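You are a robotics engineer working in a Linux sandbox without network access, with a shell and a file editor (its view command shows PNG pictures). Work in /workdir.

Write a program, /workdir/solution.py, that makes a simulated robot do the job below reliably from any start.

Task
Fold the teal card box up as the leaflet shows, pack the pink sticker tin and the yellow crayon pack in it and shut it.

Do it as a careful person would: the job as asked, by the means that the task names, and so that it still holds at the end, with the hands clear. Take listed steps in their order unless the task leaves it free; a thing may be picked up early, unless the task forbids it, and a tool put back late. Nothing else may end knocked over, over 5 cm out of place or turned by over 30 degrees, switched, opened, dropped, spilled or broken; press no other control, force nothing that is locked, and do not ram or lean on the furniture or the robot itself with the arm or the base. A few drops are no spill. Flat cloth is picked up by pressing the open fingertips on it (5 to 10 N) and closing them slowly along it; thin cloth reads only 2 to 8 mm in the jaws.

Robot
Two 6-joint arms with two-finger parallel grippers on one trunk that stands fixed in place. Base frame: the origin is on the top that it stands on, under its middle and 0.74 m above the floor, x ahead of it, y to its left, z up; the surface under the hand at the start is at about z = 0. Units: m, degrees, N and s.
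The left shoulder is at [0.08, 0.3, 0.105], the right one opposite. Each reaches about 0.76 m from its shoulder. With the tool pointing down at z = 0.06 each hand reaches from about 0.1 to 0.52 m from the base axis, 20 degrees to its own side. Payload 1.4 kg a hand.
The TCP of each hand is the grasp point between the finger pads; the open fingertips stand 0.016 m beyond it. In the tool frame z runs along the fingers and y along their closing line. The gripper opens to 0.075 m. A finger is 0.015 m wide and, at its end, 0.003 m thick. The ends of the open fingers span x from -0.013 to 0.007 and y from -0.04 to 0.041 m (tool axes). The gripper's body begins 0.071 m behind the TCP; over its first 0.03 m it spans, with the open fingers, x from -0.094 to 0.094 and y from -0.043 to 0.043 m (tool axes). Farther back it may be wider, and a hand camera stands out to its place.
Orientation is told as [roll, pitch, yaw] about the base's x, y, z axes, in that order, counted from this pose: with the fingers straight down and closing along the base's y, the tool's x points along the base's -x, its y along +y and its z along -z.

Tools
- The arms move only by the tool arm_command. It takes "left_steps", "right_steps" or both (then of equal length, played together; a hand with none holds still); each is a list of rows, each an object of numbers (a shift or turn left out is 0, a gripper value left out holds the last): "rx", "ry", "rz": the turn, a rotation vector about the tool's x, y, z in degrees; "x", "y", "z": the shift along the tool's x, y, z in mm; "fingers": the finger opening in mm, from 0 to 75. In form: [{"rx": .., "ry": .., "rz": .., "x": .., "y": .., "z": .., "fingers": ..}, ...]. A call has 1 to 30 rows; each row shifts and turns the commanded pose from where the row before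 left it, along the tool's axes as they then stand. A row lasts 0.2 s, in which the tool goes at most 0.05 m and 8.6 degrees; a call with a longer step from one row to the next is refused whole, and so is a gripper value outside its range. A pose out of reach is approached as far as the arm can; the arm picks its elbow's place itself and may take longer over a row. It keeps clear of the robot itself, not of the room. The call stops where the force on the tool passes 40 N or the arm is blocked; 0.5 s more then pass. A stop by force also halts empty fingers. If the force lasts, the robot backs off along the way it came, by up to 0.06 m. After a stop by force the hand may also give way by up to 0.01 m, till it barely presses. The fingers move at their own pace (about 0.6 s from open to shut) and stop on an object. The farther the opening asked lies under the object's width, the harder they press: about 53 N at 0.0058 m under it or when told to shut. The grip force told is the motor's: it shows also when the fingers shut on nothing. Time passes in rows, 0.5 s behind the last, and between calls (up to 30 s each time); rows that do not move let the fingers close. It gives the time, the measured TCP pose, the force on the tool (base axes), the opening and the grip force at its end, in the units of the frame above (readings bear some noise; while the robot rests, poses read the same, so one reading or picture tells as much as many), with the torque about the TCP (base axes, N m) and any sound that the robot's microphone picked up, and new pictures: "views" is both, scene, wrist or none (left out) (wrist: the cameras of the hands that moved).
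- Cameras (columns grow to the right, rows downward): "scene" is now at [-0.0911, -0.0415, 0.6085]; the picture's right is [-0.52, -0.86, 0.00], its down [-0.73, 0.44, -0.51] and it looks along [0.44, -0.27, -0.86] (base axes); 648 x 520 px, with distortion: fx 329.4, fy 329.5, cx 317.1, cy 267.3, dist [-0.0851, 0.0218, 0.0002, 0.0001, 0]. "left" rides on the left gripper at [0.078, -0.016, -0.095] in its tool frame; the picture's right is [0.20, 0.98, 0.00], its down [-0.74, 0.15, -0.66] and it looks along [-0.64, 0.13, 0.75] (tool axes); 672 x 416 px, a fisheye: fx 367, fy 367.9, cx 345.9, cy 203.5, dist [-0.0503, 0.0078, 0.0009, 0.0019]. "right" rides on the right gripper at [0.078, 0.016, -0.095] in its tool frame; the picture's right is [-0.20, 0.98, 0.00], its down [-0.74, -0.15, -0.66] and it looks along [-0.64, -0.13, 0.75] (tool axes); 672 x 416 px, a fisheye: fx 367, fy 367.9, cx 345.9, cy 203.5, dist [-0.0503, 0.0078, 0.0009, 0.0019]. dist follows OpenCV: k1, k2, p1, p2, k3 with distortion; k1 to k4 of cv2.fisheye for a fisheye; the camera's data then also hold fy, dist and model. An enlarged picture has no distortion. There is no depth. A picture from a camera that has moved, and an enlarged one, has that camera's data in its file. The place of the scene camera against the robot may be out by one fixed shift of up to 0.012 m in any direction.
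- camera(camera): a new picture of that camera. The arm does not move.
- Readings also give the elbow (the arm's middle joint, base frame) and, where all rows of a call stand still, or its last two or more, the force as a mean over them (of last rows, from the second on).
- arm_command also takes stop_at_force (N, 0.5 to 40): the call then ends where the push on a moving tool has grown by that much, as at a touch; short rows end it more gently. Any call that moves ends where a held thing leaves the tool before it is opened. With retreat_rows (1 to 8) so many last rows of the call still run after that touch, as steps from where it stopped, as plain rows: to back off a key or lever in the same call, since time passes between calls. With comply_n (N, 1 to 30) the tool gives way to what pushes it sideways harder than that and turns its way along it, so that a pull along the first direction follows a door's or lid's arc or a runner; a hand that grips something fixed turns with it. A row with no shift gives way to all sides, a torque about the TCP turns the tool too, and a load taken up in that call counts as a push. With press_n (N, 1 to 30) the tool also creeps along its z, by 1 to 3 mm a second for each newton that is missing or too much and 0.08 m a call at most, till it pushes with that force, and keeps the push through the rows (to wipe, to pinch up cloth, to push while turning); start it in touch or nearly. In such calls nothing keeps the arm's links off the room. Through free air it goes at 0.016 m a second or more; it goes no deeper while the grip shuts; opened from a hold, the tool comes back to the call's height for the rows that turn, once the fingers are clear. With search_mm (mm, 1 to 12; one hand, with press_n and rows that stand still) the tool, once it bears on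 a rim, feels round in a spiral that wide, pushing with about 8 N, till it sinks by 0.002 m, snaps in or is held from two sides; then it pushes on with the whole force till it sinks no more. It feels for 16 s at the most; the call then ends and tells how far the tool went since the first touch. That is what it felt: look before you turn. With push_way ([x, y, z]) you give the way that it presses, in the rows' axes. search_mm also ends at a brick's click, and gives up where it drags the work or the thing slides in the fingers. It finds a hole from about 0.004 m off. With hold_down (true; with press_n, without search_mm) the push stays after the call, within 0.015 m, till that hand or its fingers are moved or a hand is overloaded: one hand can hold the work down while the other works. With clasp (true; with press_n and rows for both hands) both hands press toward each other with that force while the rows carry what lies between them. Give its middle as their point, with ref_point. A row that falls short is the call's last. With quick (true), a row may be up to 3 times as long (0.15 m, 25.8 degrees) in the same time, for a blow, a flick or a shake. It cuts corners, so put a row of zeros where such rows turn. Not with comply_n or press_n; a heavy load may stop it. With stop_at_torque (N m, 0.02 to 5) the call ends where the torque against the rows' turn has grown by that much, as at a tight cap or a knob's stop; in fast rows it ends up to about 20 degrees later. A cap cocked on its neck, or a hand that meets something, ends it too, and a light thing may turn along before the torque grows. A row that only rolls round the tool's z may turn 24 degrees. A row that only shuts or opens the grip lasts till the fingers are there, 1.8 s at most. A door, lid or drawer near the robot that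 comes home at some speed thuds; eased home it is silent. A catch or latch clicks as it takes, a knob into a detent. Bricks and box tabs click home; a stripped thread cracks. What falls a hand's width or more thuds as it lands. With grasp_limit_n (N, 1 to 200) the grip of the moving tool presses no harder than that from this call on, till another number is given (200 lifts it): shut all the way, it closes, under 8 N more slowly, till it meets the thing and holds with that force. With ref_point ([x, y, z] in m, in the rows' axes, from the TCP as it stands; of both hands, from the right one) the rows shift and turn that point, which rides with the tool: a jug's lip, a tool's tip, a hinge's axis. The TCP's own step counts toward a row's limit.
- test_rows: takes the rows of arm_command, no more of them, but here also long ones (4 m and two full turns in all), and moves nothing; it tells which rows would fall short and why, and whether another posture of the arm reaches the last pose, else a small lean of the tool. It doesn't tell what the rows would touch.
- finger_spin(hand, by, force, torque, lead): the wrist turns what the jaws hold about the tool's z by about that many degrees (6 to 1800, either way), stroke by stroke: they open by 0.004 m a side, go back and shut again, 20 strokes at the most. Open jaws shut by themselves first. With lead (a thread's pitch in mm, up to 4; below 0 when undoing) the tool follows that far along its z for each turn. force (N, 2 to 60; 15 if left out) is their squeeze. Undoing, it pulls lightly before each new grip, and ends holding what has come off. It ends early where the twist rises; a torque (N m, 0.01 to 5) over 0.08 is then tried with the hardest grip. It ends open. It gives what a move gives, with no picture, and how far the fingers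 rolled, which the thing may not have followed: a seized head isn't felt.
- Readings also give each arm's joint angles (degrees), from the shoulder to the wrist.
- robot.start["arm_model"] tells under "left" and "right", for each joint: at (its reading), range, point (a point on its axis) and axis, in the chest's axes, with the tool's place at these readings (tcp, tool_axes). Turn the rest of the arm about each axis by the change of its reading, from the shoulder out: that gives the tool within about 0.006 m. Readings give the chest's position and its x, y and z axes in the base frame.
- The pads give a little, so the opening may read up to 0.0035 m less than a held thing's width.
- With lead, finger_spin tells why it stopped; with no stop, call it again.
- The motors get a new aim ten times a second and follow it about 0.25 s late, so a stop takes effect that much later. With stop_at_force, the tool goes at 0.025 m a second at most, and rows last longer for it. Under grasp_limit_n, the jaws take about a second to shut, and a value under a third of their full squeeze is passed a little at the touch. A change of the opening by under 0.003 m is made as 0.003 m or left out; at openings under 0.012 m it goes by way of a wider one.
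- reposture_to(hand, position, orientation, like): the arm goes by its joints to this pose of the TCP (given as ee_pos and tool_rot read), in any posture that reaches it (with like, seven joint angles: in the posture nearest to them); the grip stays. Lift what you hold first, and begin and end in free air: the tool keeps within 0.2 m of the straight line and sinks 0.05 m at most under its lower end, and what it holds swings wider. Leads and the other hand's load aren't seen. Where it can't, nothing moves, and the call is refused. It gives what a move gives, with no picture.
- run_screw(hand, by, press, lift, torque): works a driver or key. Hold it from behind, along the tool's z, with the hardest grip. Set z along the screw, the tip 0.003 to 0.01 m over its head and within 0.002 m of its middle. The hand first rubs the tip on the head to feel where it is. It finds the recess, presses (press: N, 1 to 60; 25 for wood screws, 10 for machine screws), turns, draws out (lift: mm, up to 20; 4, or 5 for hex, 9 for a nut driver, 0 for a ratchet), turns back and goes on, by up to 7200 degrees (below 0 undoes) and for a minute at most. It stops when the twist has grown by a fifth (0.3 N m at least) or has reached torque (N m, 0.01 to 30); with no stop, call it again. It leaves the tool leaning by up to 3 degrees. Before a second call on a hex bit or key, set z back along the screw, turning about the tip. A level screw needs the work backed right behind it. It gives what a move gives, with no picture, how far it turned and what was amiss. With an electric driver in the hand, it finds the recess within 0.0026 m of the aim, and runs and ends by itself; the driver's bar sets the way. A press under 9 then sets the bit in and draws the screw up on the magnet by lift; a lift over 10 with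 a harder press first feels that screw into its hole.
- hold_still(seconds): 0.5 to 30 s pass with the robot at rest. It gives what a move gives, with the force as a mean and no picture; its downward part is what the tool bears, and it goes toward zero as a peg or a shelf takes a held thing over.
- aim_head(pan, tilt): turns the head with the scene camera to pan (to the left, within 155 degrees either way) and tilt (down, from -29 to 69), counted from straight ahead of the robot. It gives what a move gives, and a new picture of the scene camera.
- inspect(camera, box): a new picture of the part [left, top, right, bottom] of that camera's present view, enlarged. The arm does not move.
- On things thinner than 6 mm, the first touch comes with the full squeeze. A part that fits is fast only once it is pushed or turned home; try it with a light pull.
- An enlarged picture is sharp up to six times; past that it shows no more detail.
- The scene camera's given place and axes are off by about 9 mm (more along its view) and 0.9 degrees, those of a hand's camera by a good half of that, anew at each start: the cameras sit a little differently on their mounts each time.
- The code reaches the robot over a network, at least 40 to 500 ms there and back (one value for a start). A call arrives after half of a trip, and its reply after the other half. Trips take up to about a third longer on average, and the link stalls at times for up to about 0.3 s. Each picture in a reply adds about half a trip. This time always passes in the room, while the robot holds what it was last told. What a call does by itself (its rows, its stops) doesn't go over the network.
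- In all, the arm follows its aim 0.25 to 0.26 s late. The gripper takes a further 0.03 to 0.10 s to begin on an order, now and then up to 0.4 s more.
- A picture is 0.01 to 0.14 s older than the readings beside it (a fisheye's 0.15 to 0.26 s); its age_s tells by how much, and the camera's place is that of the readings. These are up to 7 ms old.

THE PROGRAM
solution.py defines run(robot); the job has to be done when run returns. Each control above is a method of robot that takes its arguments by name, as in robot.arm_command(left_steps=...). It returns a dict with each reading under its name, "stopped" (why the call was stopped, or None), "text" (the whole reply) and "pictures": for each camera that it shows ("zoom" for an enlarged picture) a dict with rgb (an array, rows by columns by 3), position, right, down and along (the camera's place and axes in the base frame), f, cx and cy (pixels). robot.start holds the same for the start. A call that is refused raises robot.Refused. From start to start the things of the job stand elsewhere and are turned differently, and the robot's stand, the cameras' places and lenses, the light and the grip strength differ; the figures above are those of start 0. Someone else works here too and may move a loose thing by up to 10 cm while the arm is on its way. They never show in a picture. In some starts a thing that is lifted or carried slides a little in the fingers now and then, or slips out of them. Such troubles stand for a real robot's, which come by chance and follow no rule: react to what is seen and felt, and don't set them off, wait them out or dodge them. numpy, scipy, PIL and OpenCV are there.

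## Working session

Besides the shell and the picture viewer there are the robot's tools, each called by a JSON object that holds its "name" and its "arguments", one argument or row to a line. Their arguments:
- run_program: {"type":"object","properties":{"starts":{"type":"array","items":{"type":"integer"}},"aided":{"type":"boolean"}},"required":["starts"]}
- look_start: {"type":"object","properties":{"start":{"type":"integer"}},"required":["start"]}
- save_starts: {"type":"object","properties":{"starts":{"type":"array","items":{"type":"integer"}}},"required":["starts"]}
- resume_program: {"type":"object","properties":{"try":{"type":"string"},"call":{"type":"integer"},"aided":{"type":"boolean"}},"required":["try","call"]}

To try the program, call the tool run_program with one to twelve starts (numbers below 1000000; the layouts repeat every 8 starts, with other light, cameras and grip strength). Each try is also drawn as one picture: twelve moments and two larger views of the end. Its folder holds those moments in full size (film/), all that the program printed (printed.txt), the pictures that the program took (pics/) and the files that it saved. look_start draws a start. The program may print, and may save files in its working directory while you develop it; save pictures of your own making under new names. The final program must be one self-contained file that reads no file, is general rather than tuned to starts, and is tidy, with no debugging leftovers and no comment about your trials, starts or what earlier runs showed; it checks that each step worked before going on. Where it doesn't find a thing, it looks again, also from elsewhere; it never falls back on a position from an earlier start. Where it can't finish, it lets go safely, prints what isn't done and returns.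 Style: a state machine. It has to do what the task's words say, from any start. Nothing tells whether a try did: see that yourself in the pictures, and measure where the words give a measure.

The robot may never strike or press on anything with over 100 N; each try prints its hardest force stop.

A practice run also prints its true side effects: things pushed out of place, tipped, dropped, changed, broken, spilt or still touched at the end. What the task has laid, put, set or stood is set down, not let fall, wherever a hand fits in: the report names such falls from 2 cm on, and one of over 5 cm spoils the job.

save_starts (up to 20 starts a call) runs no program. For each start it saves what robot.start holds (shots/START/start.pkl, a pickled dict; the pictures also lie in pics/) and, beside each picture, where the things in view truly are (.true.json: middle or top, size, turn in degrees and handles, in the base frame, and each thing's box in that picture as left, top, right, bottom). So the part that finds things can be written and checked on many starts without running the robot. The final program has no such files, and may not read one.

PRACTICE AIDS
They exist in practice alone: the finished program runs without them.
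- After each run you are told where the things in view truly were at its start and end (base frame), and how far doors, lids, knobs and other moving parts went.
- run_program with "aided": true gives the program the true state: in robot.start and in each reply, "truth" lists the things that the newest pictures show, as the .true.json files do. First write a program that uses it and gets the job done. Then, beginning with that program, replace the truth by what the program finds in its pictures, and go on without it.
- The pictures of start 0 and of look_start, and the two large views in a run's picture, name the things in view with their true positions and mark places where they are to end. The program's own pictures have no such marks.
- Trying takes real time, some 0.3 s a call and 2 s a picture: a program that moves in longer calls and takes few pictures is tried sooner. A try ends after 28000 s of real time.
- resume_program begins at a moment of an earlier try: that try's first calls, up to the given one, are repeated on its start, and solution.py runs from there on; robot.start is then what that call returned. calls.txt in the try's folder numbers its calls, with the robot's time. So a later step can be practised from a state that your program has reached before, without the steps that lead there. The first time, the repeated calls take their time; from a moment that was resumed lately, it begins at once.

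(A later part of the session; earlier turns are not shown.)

View /tmp/m0.png

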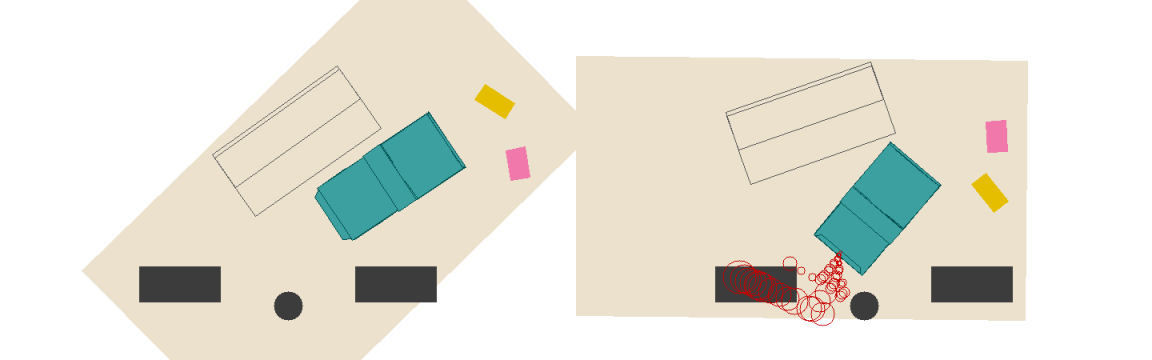

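```bash
cd /workdir && wc -l src/*.py && cat src/b_rig.py
```

```text
   379 src/a_geom.py
   155 src/b_rig.py
   546 src/c_sight.py
   226 src/d_plan.py
   574 src/e_strokes.py
   513 src/f_job.py
  2393 total


# ---------------------------------------------------------------- driving the arms

class Hitch(Exception):
    """A step did not go as planned."""


class NoWay(Hitch):
    """An arm can't get where it should."""


class Stuck(Exception):
    """The job can't be finished."""


ROW_KEYS = ("rx", "ry", "rz", "x", "y", "z")


class Arm:
    """One arm. Poses are true ones: the offsets found for its joints stand between them and the readings."""

    def __init__(self, rig, hand):
        self.rig, self.hand = rig, hand
        self.offsets = rig.offsets[hand]
        self.command = self.reading()
        self.command_known, self.engaged, self.loaded = False, False, False

    def other(self):
        return self.rig.arms[OTHER[self.hand]]

    def reading(self):
        reply = self.rig.reply
        pose = shift(*np.array(reply[self.hand + "_ee_pos"]) * 1000)
        pose[:3, :3] = Rotation.from_euler("xyz", reply[self.hand + "_tool_rot"], degrees=True).as_matrix() @ DOWN[:3, :3]
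        return pose

    def joints(self):
        return joints_for(self.hand, self.reading()) + self.offsets

    def pose(self):
        return pose_at(self.hand, self.joints())

    def aim(self):
        return pose_at(self.hand, joints_for(self.hand, self.command) + self.offsets)

    def gap(self):
        return self.rig.reply[self.hand + "_finger_gap"] * 1000

    def cover(self, room):
        return room.covers(self.hand, self.joints(), self.gap())[0]

    def force(self):
        return np.array(self.rig.reply[self.hand + "_ft_force"])

    def torque(self):
        return np.array(self.rig.reply[self.hand + "_ft_torque"])

    def play(self, poses, gaps=None, push=-UP, **options):
        """Go through the poses, a row for each. Card that slides out from between the fingers is no reason to stop."""
        gaps, self.engaged = [gaps] * len(poses) if np.ndim(gaps) == 0 else gaps, True
        joints = joints_for(self.hand, np.array(poses)) - self.offsets
        if joint_room(joints).min() < -25:
            raise Hitch(f"the {self.hand} arm can't reach that far")
        ahead = list(zip(pose_at(self.hand, np.array([within_range(self.hand, row) for row in joints])), gaps))
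        while ahead:
            steps, last = [], self.command
            for pose, gap in ahead:
                steps += [(step, gap) for step in between(last, pose, 48, 8.4)]
                last = pose
            rows = [dict(zip(ROW_KEYS, map(float, untwist(inverse(start) @ step))))
                    | ({} if gap is None else {"fingers": float(np.clip(gap, 0, WIDE))})
                    for start, (step, gap) in zip([self.command] + [step for step, _ in steps], steps[:30])]
            if "press_n" in options:
                options["push_way"] = [float(v) for v in push @ self.command[:3, :3]]
            reply = self.rig.ask("arm_command", **{self.hand + "_steps": rows}, **options)
            trouble = reply["stopped"] or next((value for key, value in reply.items() if "out of reach" in key), None)
            if trouble:
                self.command, self.command_known = self.reading(), False
                slid = re.search(r"row (\d+).*left the tool", trouble)
                if not slid:
                    raise Hitch(f"{self.hand} arm: {trouble}")
                P(trouble)
                ahead = steps[int(slid[1]):]
                continue
            self.command, ahead = steps[len(rows) - 1][0].copy(), steps[len(rows):]
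            if "press_n" in options:
                self.command[:3, 3] += push * ((self.reading() - self.command)[:3, 3] @ push)
                self.command_known = False
        return self.rig.reply

    def move(self, poses, gap=None, step=20.0, turn=5.0, **options):
        """Go through the poses along straight lines."""
        starts = [self.aim(), *poses]
        self.play([pose for a, b in zip(starts, poses) for pose in between(a, b, step, turn)], gap, **options)

    def stay(self, rows, gap=None, **options):
        return self.play([self.aim()] * rows, gap, **options)

    def rise(self, height, step=12.0):
        self.move([shift(z=height) @ self.aim()], step=step)

    def back_off(self, distance):
        """Draw the fingers out along themselves."""
        self.move([self.aim() @ shift(z=-distance)], step=15)

    def resync(self):
        """Pressing moves the commanded pose by an untold amount; in free air, set it anew."""
        if self.command_known:
            return
        pose = self.reading()
        turn = Rotation.from_matrix(pose[:3, :3] @ DOWN[:3, :3]).as_euler("xyz", degrees=True)
        try:
            self.rig.ask("reposture_to", hand=self.hand, position=[float(v) for v in pose[:3, 3] / 1000],
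                         orientation=[float(v) for v in turn], like=self.rig.reply[self.hand + "_joint angles"])
            self.command, self.command_known = pose, True
        except Hitch as hitch:
            P(hitch)
            self.command[2, 3] = pose[2, 3]

    def travel(self, goal, room, gap=None, wary=()):
        """Go to a pose or to joint angles by a way that is clear, if possible also of the blocks that it is wary of."""
        self.resync()
        goal = joints_for(self.hand, goal) if goal.ndim == 2 else goal
        goal = within_range(self.hand, goal - self.offsets) + self.offsets
        start = joints_for(self.hand, self.aim())
        if np.abs(goal - start).max() < 1.5 and gap is None:
            return
        cover, width = self.other().cover(room), max(self.gap(), gap or 0)
        wary = [block for block, clear in zip(wary, Room(list(wary), room.offsets).clearances(self.hand, start[None], width)[0]) if clear > 0]
        ways = (find_way(room.including(blocks, cover), self.hand, start, goal, width, want) for blocks, want in ((wary, 14), ([], 9), ([], 3)))
        if room.including([], cover).clearance(self.hand, goal[None], width)[0] < -12 or not (way := next(filter(None, ways), None)):
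            P("   no way", self.hand, room.including([], cover).clearances(self.hand, np.array([start, goal]), width).min(0))
            raise NoWay(f"no clear way for the {self.hand} arm")
        self.play(pose_at(self.hand, np.vstack([joint_line(a, b, 5.0)[1:] for a, b in zip(way, way[1:])])), gap)
        self.engaged = False


class Rig:
    """The robot, its newest readings and its two arms."""

    def __init__(self, robot):
        self.robot, self.reply, self.clicks = robot, robot.start, 0
        self.offsets = {hand: np.zeros(6) for hand in HANDS}
        self.arms = {hand: Arm(self, hand) for hand in HANDS}

    def ask(self, control, **arguments):
        try:
            reply = getattr(self.robot, control)(**arguments)
        except self.robot.Refused as refusal:
            raise Hitch(f"{control} refused: {refusal}") from refusal
        if "left_ee_pos" in reply:
            self.reply = reply
        self.clicks += str(reply.get("heard")).count("click")
        return reply
```

```bash
cd /workdir && cat src/d_plan.py
```

```text
# ---------------------------------------------------------------- choosing how to do a stroke

GOOD_ENOUGH, WORKABLE = 6.0, -12.0
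FLIPS = (1, -1)
BEHIND_TIPS = [i for i in range(HAND_COUNT) if i >= FINGER_COUNT or i % len(FINGER_BALLS) > 1]
PARKINGS = np.array([[turn, *fold, 0, 0] for turn in range(-40, 91, 10) for fold in ((-10, 95, 80), (-35, 112, 82))], float)
ASIDE = 18


def parkings(hand):
    """Folded postures, turned from the middle to the arm's own side."""
    return PARKINGS * [1 if hand == "left" else -1, 1, 1, 1, 1, 1]


def idle_cover(room, hand):
    """The other arm, parked out of this one's way."""
    return room.covers(OTHER[hand], parkings(OTHER[hand])[ASIDE], 0)[0]


def worth(clearance):
    return np.interp(clearance, [-100, 0, 6, 20], [-500, -40, 8, 20])


def holds_at(spots, height=CARD, yaws=range(0, 360, 30)):
    """Ways to press shut fingertips on the spots (x, y, cost)."""
    slants = ((14, 0, 0), (0, 0, 1.5), (27, 0, 2.5), (14, 16, 2), (14, -16, 2))
    return [(cost + extra, fingertip(shift(x, y, height) @ spin("z", yaw) @ spin("x", lean) @ spin("y", -tilt), 1))
            for x, y, cost in spots for yaw in yaws for tilt, lean, extra in slants]


def grips_on(box, walls, places=(-40, 0, 40)):
    """Ways to take one of these standing walls between the pads, from above."""
    frames = box.changed(HOME).frames()
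    return [(abs(x) * 0.04 + abs(tilt) * 0.15, fingertip(frames[wall] @ shift(x, 32, 0) @ spin("x", -90) @ spin("y", tilt), flip))
            for wall in walls for x in places for tilt in (-25, -12, 0, 12, 25) for flip in FLIPS]


class Hold:
    """A way for the second hand to help. gap: its opening; touched: panels it may meet; span: which of the
    working hand's key poses it is there for; moves: shifts of its pose that it goes through."""
    gap, touched, span, moves = 0.0, (), slice(None), np.array([HOME])

    def __init__(self, options):
        self.costs, self.poses = map(np.array, zip(*options))

    def weed(self, blocks, working):
        """Drop the options that are in the way of the box, and put those first that leave the working hand room."""
        holding = hand_balls(self.poses, self.gap, 0)
        clear = (Room(blocks, None).distance(holding) - BALL_RADII[:HAND_COUNT]).min(1)
        apart = np.linalg.norm(holding[:, FINGER_COUNT:, None] - working, axis=-1).min((1, 2))
        order = np.argsort(self.costs - worth(clear) - 0.1 * np.minimum(apart, 130))
        kept = order[clear[order] > min(0, clear.max() - 3)]
        self.costs, self.poses = self.costs[kept], self.poses[kept]


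class Press(Hold):
    """Hold the box with shut fingertips pressed on its flat parts."""

    def __init__(self, spots, force=18):
        super().__init__(holds_at(spots))
        self.force = force

    def take(self, job, arm, pose):
        arm.travel(shift(z=30) @ pose, job.room(), 0)
        if not self.touched:
            job.register(arm, needed=False)
        arm.move([shift(z=25) @ pose, shift(z=5) @ pose])
        arm.stay(7, press_n=self.force, hold_down=True)
        show(arm, "hold")
        if (arm.pose() - pose)[2, 3] < -11:
            raise Hitch("the holding hand has missed the box")

    def leave(self, arm):
        arm.rise(25, step=8)


class Clamp(Hold):
    """Hold the box by a side wall, upright, so that the front wall comes to a stop against it."""
    gap, touched = 30.0, ("right side", "left side")

    def __init__(self, box):
        super().__init__(grips_on(box.changed(folds=dict.fromkeys(self.touched, 92)), self.touched, (-45, -20, 0, 20, 45)))

    def take(self, job, arm, pose):
        arm.travel(pose @ shift(z=-45), job.room(), 40)
        job.register(arm)
        arm.move([pose @ shift(z=-40), shift(z=2) @ pose])
        arm.stay(3, 0, grasp_limit_n=200)
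        if arm.gap() > 8:
            raise Hitch("the side is not between the pads")
        arm.stay(5, press_n=12, hold_down=True)
        show(arm, "hold")

    def leave(self, arm):
        arm.stay(2, self.gap)
        arm.back_off(50)


class Seat(Hold):
    """Press on the top of the double front wall, which drives its tabs into their slots."""
    touched, span = ("front wall", "wall top", "inner wall"), slice(-1, None)

    def __init__(self):
        super().__init__(holds_at([(x, -76, abs(x) * 0.01) for x in (-75, -50, 50, 75)], 83, (60, 90, 120, 240, 270, 300)))

    def take(self, job, arm, pose):
        arm.travel(pose, job.room(), 0)
        arm.move([shift(z=-15) @ pose])

    @staticmethod
    def push(arm, force):
        arm.stay(9, press_n=force, hold_down=True)
        show(arm, "pressed")

    def leave(self, arm):
        arm.rise(30, step=8)


class Brace(Press):
    """Hold the box by pressing on the top of its front wall, leaning out of the lid's way."""
    touched, span, force = Seat.touched, slice(5), 12

    def __init__(self):
        Hold.__init__(self, [(abs(x) * 0.04 + abs(tilt) * 0.1 + lean * 0.1 + abs(turn) * 0.05,
                              fingertip(shift(x, -79, 62) @ spin("x", lean) @ spin("y", tilt) @ spin("z", turn), flip))
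                             for x in (-40, 0, 40) for lean in (10, 16, 22) for tilt in (-14, 0, 14) for turn in (-45, -22, 0, 22, 45)
                             for flip in FLIPS])


class Poke(Hold):
    """Push against the box's front with shut fingertips, through these points."""
    touched, span = tuple(PANELS), slice(5, None)

    def __init__(self, points):
        super().__init__([(abs(lean - 58) * 0.1 + abs(aside) * 0.08 + abs(roll) * 0.05,
                           fingertip(shift(*points[0]) @ spin("z", aside) @ spin("x", lean) @ spin("z", roll), flip))
                          for lean in (36, 47, 58, 69) for aside in (-36, -18, 0, 18, 36) for roll in (-30, 0, 30) for flip in FLIPS])
        self.moves = np.array([shift(*point - points[0]) for point in points])

    def leave(self, arm):
        arm.back_off(30)


class Stroke:
    """Work on the box by one hand, while the other may help. Poses are in the box's frame.

    ways: (cost, key poses, settings); gap: the fingers' opening; touched: panels that the working hand may meet;
    holds: what the other hand does, in turn; folds: the creases' angles at the stroke's far end; swept: for each
    key pose, the moving panels that only the fingertips may meet.
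    """
    name = "lid"

    def __init__(self, box, ways, gap, touched, holds=(), folds=None, swept=()):
        self.box, self.gap, self.touched, self.holds, self.folds = box, gap, touched, holds, folds
        self.swept = [Room(blocks, None) for blocks in swept]
        clear = self.clear_of_swept(hand_balls(np.array([way[1] for way in ways]), gap, 0), BEHIND_TIPS)
        ways = sorted(((cost + max(6 - room, 0), *way) for (cost, *way), room in zip(ways, clear) if room > -4), key=lambda way: way[0])
        self.costs, self.poses = np.array([way[0] for way in ways]), np.array([way[1] for way in ways])
        self.settings = [way[2] for way in ways]
        for hold in holds:
            working = hand_balls(self.poses[:2], gap, 0)[:, :, FINGER_COUNT:-3].mean(0).reshape(-1, 3)
            hold.weed(self.in_the_way(hold, box.changed(HOME)), working)

    def vary(self, failures):
        """Shuffle the preferences, so that a stroke that has failed is done in another way."""
        for choice in (self, *self.holds):
            choice.costs = choice.costs + CHANCE.uniform(0, 4 * min(failures, 3), len(choice.costs))

    def clear_of_swept(self, centres, chosen):
        """Least distance of the chosen balls from the moving panels; centres: by way, key pose and ball."""
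        return np.min([np.full(len(centres), np.inf)] + [(room.distance(centres[:, i, chosen]) - BALL_RADII[chosen]).min(1)
                                                         for i, room in enumerate(self.swept)], 0)

    def in_the_way(self, hold, box):
        return (box.blocks(hold.touched) + box.changed(folds=self.folds).blocks(set(PANELS) - set(self.touched) | set(hold.touched))
                + [(box.place @ frame, half) for room in self.swept[hold.span] for frame, half in room.blocks])

    def key_poses(self, place):
        return place @ self.poses

    @staticmethod
    def ranked(room, hand, poses, costs, gap, most):
        """Clearances, indices and joint angles of the reachable ones among the pose lists, the best first."""
        joints = joints_for(hand, poses)
        chosen = np.flatnonzero(room.joint_room(hand, joints).min(1) > 0.5)[:most]
        if not len(chosen):
            return [], [], []
        clear = room.clearance(hand, joints[chosen].reshape(-1, 6), gap, True).reshape(len(chosen), -1).min(1)
        order = np.argsort(costs[chosen] - worth(clear))
        return clear[order], chosen[order], joints[chosen[order]]

    def best(self, place, around, least=-np.inf):
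        """(score, working hand, its way's index, the other hand's poses) with the box at that place; no hand if none beats least."""
        box, best = self.box.changed(place), (least, None, None, None)
        for hand in HANDS:
            idle = None if self.holds else idle_cover(around, hand)
            helps, room = None, around.including(box.blocks(self.touched), idle)
            for clear, index, joints in list(zip(*self.ranked(room, hand, self.key_poses(place), self.costs, self.gap, 100)))[:24]:
                cost, poses = self.costs[index], []
                if worth(clear) - cost <= best[0]:
                    break
                if helps is None:
                    helps = [self.helps(hold, OTHER[hand], box, around) for hold in self.holds]
                if None in helps:
                    break
                working = room.covers(hand, joints, self.gap).astype(np.float32)
                clear = min(clear, self.clear_of_swept(carry(inverse(place), working[None, :, 0]), IS_LINK)[0])
                for hold, (clears, chosen, covers) in zip(self.holds, helps):
                    clears, costs = np.minimum(clears, clear), cost + hold.costs[chosen]
                    for cover in working[hold.span][::-1]:
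                        hopeful = worth(clears) - costs > best[0]
                        if hopeful.any():
                            clears[hopeful] = np.minimum(clears[hopeful], arms_apart(covers[hopeful], cover))
                    pick = (worth(clears) - costs).argmax()
                    clear, cost, poses = clears[pick], costs[pick], poses + [place @ hold.poses[chosen[pick]]]
                if worth(clear) - cost > best[0]:
                    best = (worth(clear) - cost, hand, index, poses)
        return best

    def helps(self, hold, hand, box, around):
        """Clearances, indices and covers of the hold's options that this hand can reach, or None."""
        room = around.including(self.in_the_way(hold, box))
        clear, chosen, joints = self.ranked(room, hand, box.place @ hold.moves @ hold.poses[:, None], hold.costs, hold.gap, 130)
        return (clear, chosen, room.covers(hand, joints[:, 0], hold.gap).astype(np.float32)) if len(chosen) else None
```

```bash
cd /workdir && cat src/f_job.py
```

```text
# ---------------------------------------------------------------- the job

SURE, LIKELY = 0.85, 0.7
MOST_TRIES, MOST_HITCHES = 8, 40
BOX_ROOM = 18.0
POSTS = np.array([[0, 0, 42], *([x, y, 48] for x, y, _ in FOOT.values())])


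class Bench:
    """The two arms at work on the box, with what is known of it and of the things around it."""

    def __init__(self, rig):
        self.rig, self.eyes = rig, Eyes(rig)
        self.box, self.leaflet, self.table, self.items, self.packed = None, None, None, {}, {}
        self.working, self.hoped, self.wary, self.loose = None, None, [], CREASES
        self.moves, self.tries = 0, collections.Counter()

    @property
    def around(self):
        blocks = [(self.leaflet @ SHEET @ shift(0, 40, 150), np.array([213.0, 43, 152])),
                  (self.leaflet @ shift(0, 50, 125), np.array([213.0, 50, 125])),
                  (self.table @ shift(TABLE[0] + 100), np.array([100.0, 2000, 2000])),
                  (self.table @ shift(0, TABLE[1] + 100), np.array([2000.0, 100, 2000]))]
        return Room(blocks + [(place @ shift(z=ITEMS[name][2] / 2), ITEMS[name] / 2) for name, place in self.items.items()],
                    self.rig.offsets)

    def room(self):
        return self.around.including(self.box.blocks())

    def survey(self):
        """Find the blank, the leaflet and the table, which stands in a corner of the room, before an arm moves."""
        views = [self.eyes.scene(pan) for pan in (None, 70, -40, 0)]
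        for view in views:
            fit = find_blank(view)
            if fit.share > 0.75 and fit.count > 120:
                error = inverse(view.pose) @ fit.pose
                break
        else:
            raise Hitch("the blank is not in view")
        for view in views:
            view.pose = view.pose @ error
        self.box, self.leaflet = fit.box, next((place for view in views if (place := find_leaflet(view, fit.box)) is not None), None)
        if self.leaflet is None:
            raise Hitch("the leaflet is not in view")
        self.table = find_table(views, self.box, self.leaflet)
        for name, view in itertools.product(ITEMS, views):
            if (seen := find_item(view, name)) and seen[1] < 2 * CLEARLY:
                self.items[name] = seen[0]

    def parking(self, arm, sights, coming=()):
        """A folded posture near the arm's present one that leaves the head its view of the sights, and the other arm its room."""
        options, eye, room = parkings(arm.hand), self.eyes.whole.pose[:3, 3], self.room()
        aside = np.linalg.norm(cross(balls(arm.hand, options, WIDE)[:, :, None] - eye, unit(sights - eye)), axis=-1)
        hidden = (aside < BALL_RADII[:, None] + 8).any(1).mean(1)
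        covers = room.covers(arm.hand, options, WIDE)
        clear = [room.including(self.wary).clearance(arm.hand, options, WIDE), 4 * arms_apart(covers, arm.other().cover(room)),
                 *(arms_apart(covers, cover) for cover in coming)]
        return options[(150 * hidden + 0.1 * np.abs(options - arm.joints())[:, :3].max(1) + 0.3 * np.maximum(20 - PARKINGS[:, 0], 0)
                        - 2 * np.minimum(np.min(clear, 0), 35)).argmin()]

    def make_way(self, arm, poses):
        """Turn the other arm away if it is near where this one is going."""
        other, room = arm.other(), self.room()
        covers = room.covers(arm.hand, joints_for(arm.hand, poses), WIDE)
        if arms_apart(covers, other.cover(room)).min() < 20:
            other.travel(self.parking(other, 1000 * UP[None], covers), room)

    def park(self, *arms, sights=None):
        """Take the arms out of the head's view of the box, above all of its raised parts."""
        if sights is None:
            wanted = np.isin(RIM_PANEL, [NAMES.index(name) for name in raised(self.box)])
            points = on_panels(panel_frames(self.box), RIM_PANEL, np.c_[RIM_POINT, 0 * RIM_PANEL])
            sights = np.vstack([points[::12], points[wanted][::4]])
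        self.eyes.forget()
        for arm in arms or sorted(self.rig.arms.values(), key=lambda arm: arm is self.working):
            arm.travel(self.parking(arm, sights), self.room(), wary=self.wary)

    def lookouts(self, arm, spots, count, room_needed):
        """Joint angles, unlike each other, from which the hand's camera looks at one of these spots."""
        poses = np.array([shift(*spot) @ spin("z", turn) @ spin("x", lean) @ spin("y", tilt) @ shift(-100, 0, 125) @ DOWN
                          for spot in spots for turn in range(0, 360, 20) for lean in (-18, 0, 18) for tilt in (-10, 12, 30)])
        joints, room = joints_for(arm.hand, poses), self.room().including([], arm.other().cover(self.around))
        joints = joints[room.joint_room(arm.hand, joints) > 5]
        clear = room.clearance(arm.hand, joints, WIDE) if len(joints) else np.zeros(0)
        joints, chosen = joints[clear > room_needed], []
        while len(chosen) < min(count, len(joints)):
            away = [np.linalg.norm((joints - taken) * [1, 1, 1, 1, 1, 0.4], axis=-1) for taken in chosen]
            chosen.append(joints[np.min(away, 0).argmax() if away else np.linalg.norm(joints - np.median(joints, 0), axis=-1).argmin()])
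        return chosen

    def calibrate(self):
        """Show the flat blank to all three cameras, and so find their mounts' errors and those of the arms' readings."""
        self.park()
        self.eyes.scene(0)
        rough, view = self.box.place, self.eyes.close_up(self.corners())
        fit, shots = max((Fit(view, seed, 30, (1.0, 12)) for seed in places_near(view, self.box)), key=Fit.merit), []
        if fit.share < 0.75:
            raise Hitch("the blank is not where it was seen")
        self.box, head_pose, put_right = fit.box, fit.pose, HOME
        for hand, arm in self.rig.arms.items():
            views = []
            for joints in self.lookouts(arm, carry(self.box.place, [(0, v, 0) for v in (-60, 50, 160)]), 5, 40):
                arm.travel(joints, self.room(), WIDE)
                views.append(self.eyes.wrist(arm))
                fit = max((Fit(views[-1], self.box.changed(shift(dx, dy) @ put_right @ self.box.place), camera=(2.5, 20), reaches=FAR)
                           for dx in (-25, 0, 25) for dy in (-25, 0, 25)), key=Fit.merit)
                if fit.share < 0.85: P("shot", hand, joints, fit.count, round(fit.share, 2))
                if fit.count > 60 and fit.share > 0.75:
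                    shots.append((hand, arm.joints() - arm.offsets, self.box.place @ inverse(fit.box.place) @ fit.pose))
                    put_right = self.eyes.solve(shots)
            if sum(shot[0] == hand for shot in shots) < 3:
                raise Hitch(f"the {hand} hand's camera does not see the blank")
            self.eyes.set_mount(hand, views)
            self.park(arm)
        put_right = self.eyes.solve(shots)
        self.eyes.head_error = self.eyes.head_error @ inverse(view.pose) @ put_right @ head_pose
        self.box = self.box.changed(put_right @ self.box.place)
        self.leaflet, self.table = (self.box.place @ inverse(rough) @ place for place in (self.leaflet, self.table))
        leaflet = find_leaflet(self.eyes.scene(), self.box)
        self.eyes.leaflet = self.leaflet = self.leaflet if leaflet is None else leaflet
        if Rim(self.eyes.close_up(self.corners()), self.box).share(within=4)[1] < LIKELY:
            raise Hitch("the blank has been moved meanwhile")

    def views_of(self, spot, count):
        """Pictures by the hands' cameras, the nearer hand's first, of a spot that the head can't see well."""
        for arm in sorted(self.rig.arms.values(), key=lambda arm: np.linalg.norm(spot - FOOT[arm.hand])):
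            for joints in self.lookouts(arm, [spot], count, 20):
                arm.travel(joints, self.room(), WIDE)
                yield self.eyes.wrist(arm)
            self.park(arm)

    def locate(self, name):
        """Find where a thing lies now: with the head, then from close by wherever it was glimpsed or last seen, then all over."""
        def spots():
            yield from (place[:3, 3] for place in glimpses[:1] + known)
            yield from carry(self.table, [(u, v, 0) for u in (-190, 30) for v in range(-500, 501, 250)])

        def shown_by(view):
            seen = find_item(view, name)
            P("   locate", name, seen and (unplanar(seen[0]), round(seen[1], 1)), TRUTH[name]["centre"], TRUTH[name]["yaw"])
            if seen:
                glimpses.insert(0, seen[0])
            return seen and seen[1] < CLEARLY

        glimpses, known = [], [self.items[name]] if name in self.items else []
        found = shown_by(self.eyes.scene())
        for spot in () if found else spots():
            if np.hypot(*spot[:2]) < 700 and (found := any(map(shown_by, self.views_of(spot, 2)))):
                break
        self.park()
        if not found:
            raise Hitch(f"the {name} is not in view")
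        self.items[name] = glimpses[0]
        return glimpses[0]

    def locate_items(self):
        for name in ITEMS:
            if name not in self.packed:
                self.locate(name)

    def corners(self, box=None):
        return np.vstack(list((box or self.box).corners().values()))

    def register(self, arm, needed=True):
        """Check the box by the hand's camera, which shows more than the head's."""
        seen = self.eyes.register(arm, self.box, self.loose, needed)
        if any(abs(seen.folds[name] - self.box.folds[name]) > 12 for name in CREASES):
            self.box, self.hoped = seen, None
            raise Hitch("a panel stands otherwise than it seemed")

    def sighting(self, guesses, moved):
        """The best fit to the head's view that one of these guesses leads to."""
        self.box = guesses[0]
        with contextlib.suppress(NoWay):
            self.park()
        view = self.eyes.close_up(np.vstack([self.corners(guess) for guess in guesses]))
        place = max((Fit(view, guess, 15) for guess in guesses), key=Fit.merit).box.place
        LOOKS.append((self.rig.calls, guesses, moved, self.loose, place))
        return max((follow(view, guess.changed(place), moved, self.loose, 15) for guess in guesses[:1 + bool(moved)]), key=Fit.merit)

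    def look(self):
        """Find the box's place and folds anew, whether the last stroke has worked or not; search if it is not as guessed."""
        def wider_views():
            yield self.eyes.scene()
            if fit.share < LIKELY:
                yield from self.views_of(guesses[0].place[:3, 3], 2)

        guesses = [self.box] if self.hoped is None else [self.hoped, self.box]
        moved = [name for name in CREASES if guesses[0].folds[name] != self.box.folds[name]]
        shapes = [{name: guess.folds[name] for name in moved} for guess in guesses] + LID_SWING * (self.loose != CREASES)
        try:
            fit = self.sighting(guesses, moved)
            for view in wider_views() if fit.share < SURE else ():
                P("   unsure", fit.count, round(fit.share, 2))
                fit = max(fit, self.sighting([seek_box(view, guesses[0] if fit.share < LIKELY else fit.box, shapes)], moved), key=Fit.merit)
                if fit.share >= SURE:
                    break
        finally:
            self.box = guesses[-1]
        compare(fit.box, "look %d %.2f" % (fit.count, fit.share))
        if fit.share < LIKELY:
            raise Hitch("the box is not made out")
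        self.box, self.hoped, self.wary = fit.box, None, []

    def perform(self, stroke, hoped):
        """Do a stroke where the box lies, then look at the result; hoped: the box as it should be then."""
        score, hand, way, holds = stroke.best(self.box.place, self.around, WORKABLE)
        settings = stroke.settings[way or 0]
        P("--", type(stroke).__name__, getattr(stroke, "name", ""), round(score, 1), hand, settings if "array" not in repr(settings) else "", *[carry(inverse(self.box.place) @ hold, [0, 0, TIP])[:2] for hold in holds or ()], "call", self.rig.calls)
        if hand is None:
            raise Hitch("no hand can reach")
        arm = self.rig.arms[hand]
        self.make_way(arm, stroke.key_poses(self.box.place)[way])
        self.working, self.hoped = arm, hoped
        swing = LID_SWING if hoped.folds["lid"] != self.box.folds["lid"] else [{}]
        self.wary = [block for folds in swing for block in self.box.changed(hoped.place, folds).blocks()]
        stroke.do(self, arm, settings, holds)
        if holds:
            stroke.holds[-1].leave(arm.other())
        self.look()

    def let_go(self):
        """Set down what is carried, ease the hands off, open them and draw them back, the helping one last."""
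        arms = sorted((arm for arm in self.rig.arms.values() if arm.engaged or arm.loaded), key=lambda arm: arm is not self.working)
        for arm in arms:
            for _ in range(4):
                if arm.loaded and arm.gap() > 30 and arm.pose()[2, 3] > 20:
                    with contextlib.suppress(Hitch):
                        arm.stay(20, press_n=3)
            with contextlib.suppress(Hitch):
                arm.move([arm.pose()])
            with contextlib.suppress(Hitch):
                arm.stay(3, None if arm.gap() < 1 else min(arm.gap() + 25, WIDE), grasp_limit_n=200)
            arm.loaded = False
        for arm in arms:
            with contextlib.suppress(Hitch):
                arm.back_off(np.clip(125 - arm.pose()[2, 3], 45, 80))
        for arm in arms * 2:
            if arm.pose()[2, 3] < 110:
                with contextlib.suppress(Hitch):
                    arm.rise(125 - arm.pose()[2, 3])

    def room_for_box(self, places):
        """At each of these places, the card's least distances from each thing around it, the robot's posts and the table's edges."""
        def distances(points):
            posts = np.linalg.norm(points[:, None, :2] - POSTS[:, :2], axis=-1) - POSTS[:, 2] + 100 * (points[:, 2:] < 10)
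            return np.r_[around.distances(points).min(0), posts.min(0), self.on_table(points).min() + 40]

        card = np.vstack([np.linspace(a, b, int(np.linalg.norm(b - a) / 30) + 2)[1:]
                          for corners in self.box.changed(HOME).corners().values() for a, b in zip(corners, np.roll(corners, 1, 0))])
        card, around = card[np.unique(np.round(card / 15), axis=0, return_index=True)[1]], self.around
        return np.array([distances(carry(place, card)) for place in places])

    def on_table(self, points):
        """How far within the table's edges the points lie."""
        return (TABLE - np.abs(carry(inverse(self.table), points)[..., :2])).min(-1)

    def better_place(self, strokes):
        """A stroke that moves the box to where the hands can do these strokes better, or None."""
        def score(place, least):
            result = np.inf
            for stroke in strokes:
                result = min(result, stroke.best(place, self.around, least)[0])
                if result <= least:
                    break
            return result

        start = self.box.place
        best, move = score(start, WORKABLE), None
        if best >= GOOD_ENOUGH - 5 * self.moves:
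            return None
        walls = [wall for wall in SIDES if 65 < self.box.folds[wall] < 110]
        x, y, yaw = unplanar(start)
        turns = range(-90, 91, 10) if walls else [0]
        goals = [(2 + effort(dx, dy, turn) + 0.02 * max(math.hypot(x + dx - 260, y + dy) - 120, 0), planar(x + dx, y + dy, yaw + turn))
                 for dx, dy, turn in itertools.product(range(-160, 161, 20), range(-300, 301, 30), turns)
                 if 140 < x + dx < 440 and abs(y + dy) < 380]
        need = np.minimum(BOX_ROOM, self.room_for_box([start])[0] - 1)
        for cost, goal in sorted(itertools.compress(goals, self.room_for_box([goal for _, goal in goals]).min(1) > BOX_ROOM), key=lambda goal: goal[0]):
            if best + cost > 17:
                break
            value = min(score(goal, best + cost), 17.0)
            if value > best + cost and (self.room_for_box(glide(start, goal, 12)) >= need).all():
                stroke = Carry(self.box, goal, walls) if walls else Drag(self.box, goal)
                if stroke.best(start, self.around, 0.0)[1]:
                    best, move = value - cost, stroke
        P("MOVE", move and unplanar(move.goal), round(best, 1))
        return move or (self.better_place(strokes[-1:]) if len(strokes) > 1 else None)

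    def better_spot(self, name, aside, zone):
        """A stroke that slides a thing to where a hand can take it, that far aside from the middle and out of the zone; or None."""
        def drawback(way):
            poses = np.array([shift(*way + height * UP) @ lying @ grip for height in (20, 70) for _, grip in grips_across()[:6]])
            clear = max(rooms[hand].clearance(hand, joints_for(hand, poses), WIDE, True).reshape(2, -1).min(0).max() for hand in HANDS)
            return (0.05 * max(aside - abs(lying[1, 3] + way[1]), 0) + min(2 * max(22 - clear, 0), 30) + 0.005 * np.linalg.norm(way)
                    + 3 * max(32 - zone.distance(outline + way).min(), 0))

        lying, room = self.items[name], self.room()
        room = Room([block for block in room.blocks if np.abs(block[0] - lying)[:2, 3].max() > 1], self.rig.offsets)
        obstacles, rooms = room.including(self.box.blocks(flat_too=True)), {hand: room.including([], idle_cover(room, hand)) for hand in HANDS}
        outline = carry(lying, ITEMS[name] * [(u, v, 0) for u in np.linspace(-0.5, 0.5, 5) for v in (-0.5, 0, 0.5)])
        need, now = np.minimum(obstacles.distances(outline).min(0) - 2, 12), drawback(np.zeros(3))
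        ways = [np.array([dx, dy, 0.0]) for dx in range(-240, 301, 30) for dy in range(-300, 301, 30)] if now > 2 else []
        ways = [way for way in ways if self.on_table(outline + way).min() > 25 and obstacles.distance(outline + way).min() > 30
                and (obstacles.distances(outline + np.linspace(0 * way, way, 16)[:, None]).min((0, 1)) >= need).all()]
        for cost, index in sorted((drawback(way), index) for index, way in enumerate(ways))[:60]:
            stroke = Slide(self.box, name, lying, ways[index])
            if cost < now - 1.5 and stroke.best(self.box.place, self.around, 0.0)[1]:
                P("SLIDE", name, unplanar(lying), ways[index], round(now, 1), round(cost, 1))
                return stroke
        return None

    def rearrange(self, name, aside=0, places=()):
        """Slide a thing to a better spot if it needs one, or is in the way of the box at these places; tells whether it did."""
        zone = Room([block for place in places for block in self.box.changed(place).blocks(flat_too=True)], None)
        stroke = self.better_spot(name, aside, zone) if self.tries[Slide, name] < MOST_TRIES else None
        if stroke:
            stroke.vary(self.tries[Slide, name] // 2)
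            self.tries[Slide, name] += 1
            self.perform(stroke, self.box)
        return bool(stroke)

    def clear_way(self, stroke):
        """Slide a thing out of the box's way to a place where the stroke can be done; tells whether it did."""
        items, self.items = self.items, {}
        move = self.better_place([stroke])
        self.items = items
        if move:
            self.locate_items()
        return move and any(self.rearrange(name, places=glide(self.box.place, move.goal, 5)) for name in items)

    def work(self, stroke, folds, then=()):
        """Do the stroke, which is to leave these folds; but move the box instead if it, or those after it, need that."""
        key = type(stroke), stroke.name
        stroke.vary(self.tries[key])
        move = self.better_place([*then, stroke]) if self.moves < 4 else None
        if not move and not stroke.best(self.box.place, self.around, -2.0)[1] and self.clear_way(stroke):
            return
        self.moves = self.moves + 1 if move else 0
        if move:
            move.vary(self.moves - 1)
            self.perform(move, self.box.changed(move.goal))
        elif self.tries[key] < MOST_TRIES:
            self.tries[key] += 1
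            self.perform(stroke, self.box.changed(folds=folds))
        else:
            raise Stuck(f"the {stroke.name} has withstood {MOST_TRIES} tries")


def effort(dx, dy, turn):
    return math.hypot(dx, dy) * 0.02 + abs(turn) * 0.04


class Job(Bench):
    """The state machine: each state does one stroke, looks at the result, and names the next state."""

    def __init__(self, rig):
        super().__init__(rig)
        self.steps = [self.get_ready, self.make_room, self.fold_sides, self.turn_ears, self.raise_front_wall, self.roll_inner_wall,
                      self.crease_lid_parts, self.raise_back_wall, self.pack, self.shut]

    def run(self, state):
        step, hitches = state, 0
        while state:
            step = state if state in self.steps else step
            try:
                state = state(step) if state == self.recover else state()
            except Exception as trouble:
                print(f"{state.__name__}: {trouble}")
                P("HITCH", state.__name__, trouble if isinstance(trouble, (Hitch, Stuck)) else traceback.format_exc())
                state, hitches = self.recover, hitches + 1
                if isinstance(trouble, Stuck) or hitches > MOST_HITCHES:
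                    return self.give_up(step)
        print("The box is folded, packed and shut.")

    def recover(self, step):
        self.let_go()
        if step != self.get_ready:
            self.look()
        return step

    def give_up(self, step):
        self.let_go()
        print("Not done:", ", ".join(state.__name__.replace("_", " ") for state in self.steps[self.steps.index(step):]))

    def get_ready(self):
        self.survey()
        self.calibrate()
        return self.make_room

    def make_room(self):
        self.locate_items()
        return self.make_room if any(self.rearrange(name, 360) for name in reversed(ITEMS)) else self.fold_sides

    def first_short(self, names, angle, stroke, slack):
        """The first of these creases that is short of the angle; one that the stroke has worked twice has some slack."""
        return next((name for name in names if self.box.folds[name] < angle - slack * (self.tries[stroke, name] > 1)), None)

    def edge_is_up(self, name):
        """Whether a pad can hook under the panel's edge; a low edge will do when lifting it again has not helped."""
        return self.box.edge_height(name) > (8 if self.tries[LiftEdge, name] > 2 + self.tries[FoldOver, name] else 12.5)

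    def lay_over(self, name, places, shape, force, spots, folds, touched=()):
        """Lift a flat panel's edge, or fold over a panel whose edge is up."""
        if self.edge_is_up(name):
            self.work(FoldOver(self.box, name, places, shape, force, spots, touched), folds)
        else:
            lifted = {name: max(self.box.folds[name] + 5, 15)}
            self.work(LiftEdge(self.box, name, places), lifted,
                      [FoldOver(self.box.changed(folds=lifted), name, places, shape, force, spots, touched)])

    def fold_sides(self):
        name = self.first_short(SIDES, 81, FoldOver, 3)
        if name is None:
            return self.turn_ears
        way = 1 if name == SIDES[0] else -1
        spots = [(-way * u, v, cost) for u in (0, 50) for v, cost in ((-170, 10), (-110, 6), (-60, 0), (60, 0), (110, 6), (170, 10))]
        ears = family(name)[1:]
        self.lay_over(name, (-30, -15, 0, 15, 30), {name: [168]}, 24, spots, {name: 86} | dict.fromkeys(ears, -35), ears)
        return self.fold_sides

    def turn_ears(self):
        name = self.first_short(EARS[:2], 83, TurnEar, 8) or self.first_short(EARS[2:], 76, TurnEar, 4)
        if name is None:
            return self.raise_front_wall
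        lifted = self.edge_is_up("inner wall")
        if name in EARS[2:] and not lifted:
            self.work(LiftEdge(self.box, "inner wall", (-40, -20, 0, 20, 40)), {"inner wall": 15})
            return self.turn_ears
        spots = [(u, v, cost) for u in (-50, 0, 50)
                 for v, cost in ((-170, 3), (-110, 1), (-40, 0), (40, 0), (110, 1), (170, 3), (240, 4))[int(lifted):]]
        pinch, rest = (20, 84) if name in EARS[2:] else (4, 89)
        self.work(TurnEar(self.box, name, pinch, spots), {name: rest})
        return self.turn_ears

    def raise_front_wall(self):
        if self.box.folds["front wall"] > 30:
            return self.roll_inner_wall
        spots = [(u, v, cost) for u in (-45, -20, 0, 20, 45) for v, cost in ((20, 0), (40, 0), (55, 1))]
        self.lay_over("inner wall", (-20, 0, 20), dict(zip(FRONT, ([35, 88], [10, 9], [22, 21]))), 0, spots, dict(zip(FRONT, (43, 1, 12))))
        return self.raise_front_wall

    def roll_inner_wall(self):
        if self.box.folds["front wall"] > 84 and sum(self.box.folds[name] for name in FRONT) > 255:
            locked = FRONT + SIDES + EARS[2:]
            self.box, self.loose = self.box.changed(folds=dict.fromkeys(locked, 90)), [name for name in CREASES if name not in locked]
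            return self.crease_lid_parts
        self.work(RollInnerWall(self.box), dict.fromkeys(FRONT + SIDES + EARS[2:], 90))
        return self.roll_inner_wall

    def crease_lid_parts(self):
        name = self.first_short(LID_PARTS[:2], 84, FoldOver, 3) or self.first_short(LID_PARTS[2:], 45, FoldOver, 5)
        if name is None:
            return self.raise_back_wall
        way = {"right lid wing": 1, "left lid wing": -1, "lid flap": 0}[name]
        if way:
            places = [-way * x for x in (5, 18, 30)]
            spots = [(-way * u, v, cost) for u in (0, 35, 60) for v, cost in ((180, 1), (220, 0), (260, 0))]
        else:
            places = (-30, 0, 30)
            spots = [(u, v, abs(u) * 0.02 + cost) for u in (-45, 0, 45) for v, cost in ((175, 1), (190, 0), (205, 1))]
        far, force = (168, 10) if way else (128, 0)
        self.lay_over(name, places, {name: [far]}, force, spots, {name: sprung(far)})
        return self.crease_lid_parts

    def raise_back_wall(self):
        if self.box.folds["back wall"] > 30:
            return self.pack
        if sum(self.box.folds[name] for name in HINGES) < 30:
            self.work(LiftLid(self.box), {"back wall": 19, "lid": 22})
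        else:
            self.work(PushLid(self.box), {"back wall": 35, "lid": 19})
        return self.raise_back_wall

    def pack(self):
        name = next((name for name in ITEMS if name not in self.packed), None)
        if name is None:
            return self.shut
        inside = inverse(self.box.place) @ self.locate(name)
        corners = carry(inside, ITEMS[name] * [(u, v, 0) for u in (-0.5, 0.5) for v in (-0.5, 0.5)])
        if (np.abs(corners[:, :2]) < [92, 82]).all():
            self.packed[name] = inside
            del self.items[name]
        elif not self.rearrange(name):
            self.work(Pack(self.box, name, self.items[name], self.free_places(name)), {})
        return self.pack

    def free_places(self, name):
        """Places on the box's floor for a thing, with their costs: beside the other one, failing that on top of it."""
        places = [(0, shift(x, 3, CARD) @ spin("z", 90)) for x in (-37, 37)] + [(3, shift(0, y, CARD)) for y in (-31, 37)]
        for other, place in self.packed.items():
            taken = Room([(place, ITEMS[other] * [0.5, 0.5, 1])], None)
            rim = (ITEMS[name] + [6, 18, 0]) * [(u, v, 0) for u in np.linspace(-0.5, 0.5, 9) for v in np.linspace(-0.5, 0.5, 5)]
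            places = ([(cost, goal) for cost, goal in places if taken.distance(carry(goal, rim)).min() > 0]
                      or [(0, shift(z=CARD + ITEMS[other][2]) @ place)])
        return places

    def shut(self):
        wall, lid = (self.box.folds[name] for name in HINGES)
        if wall > 84 and wall + lid > 177:
            return None
        if wall > 80 and lid > 71:
            self.work(PressLid(self.box, min(3 * self.tries[PressLid, "lid"], 9)), {"back wall": 89, "lid": 91, "lid flap": 88})
        else:
            self.work(TuckFlap(self.box, min(3 * self.tries[TuckFlap, "lid"], 6)), {"back wall": 88, "lid": 77, "lid flap": 96})
        return self.shut


def run(robot):
    job = Job(Rig(robot))
    job.run(job.get_ready)
```

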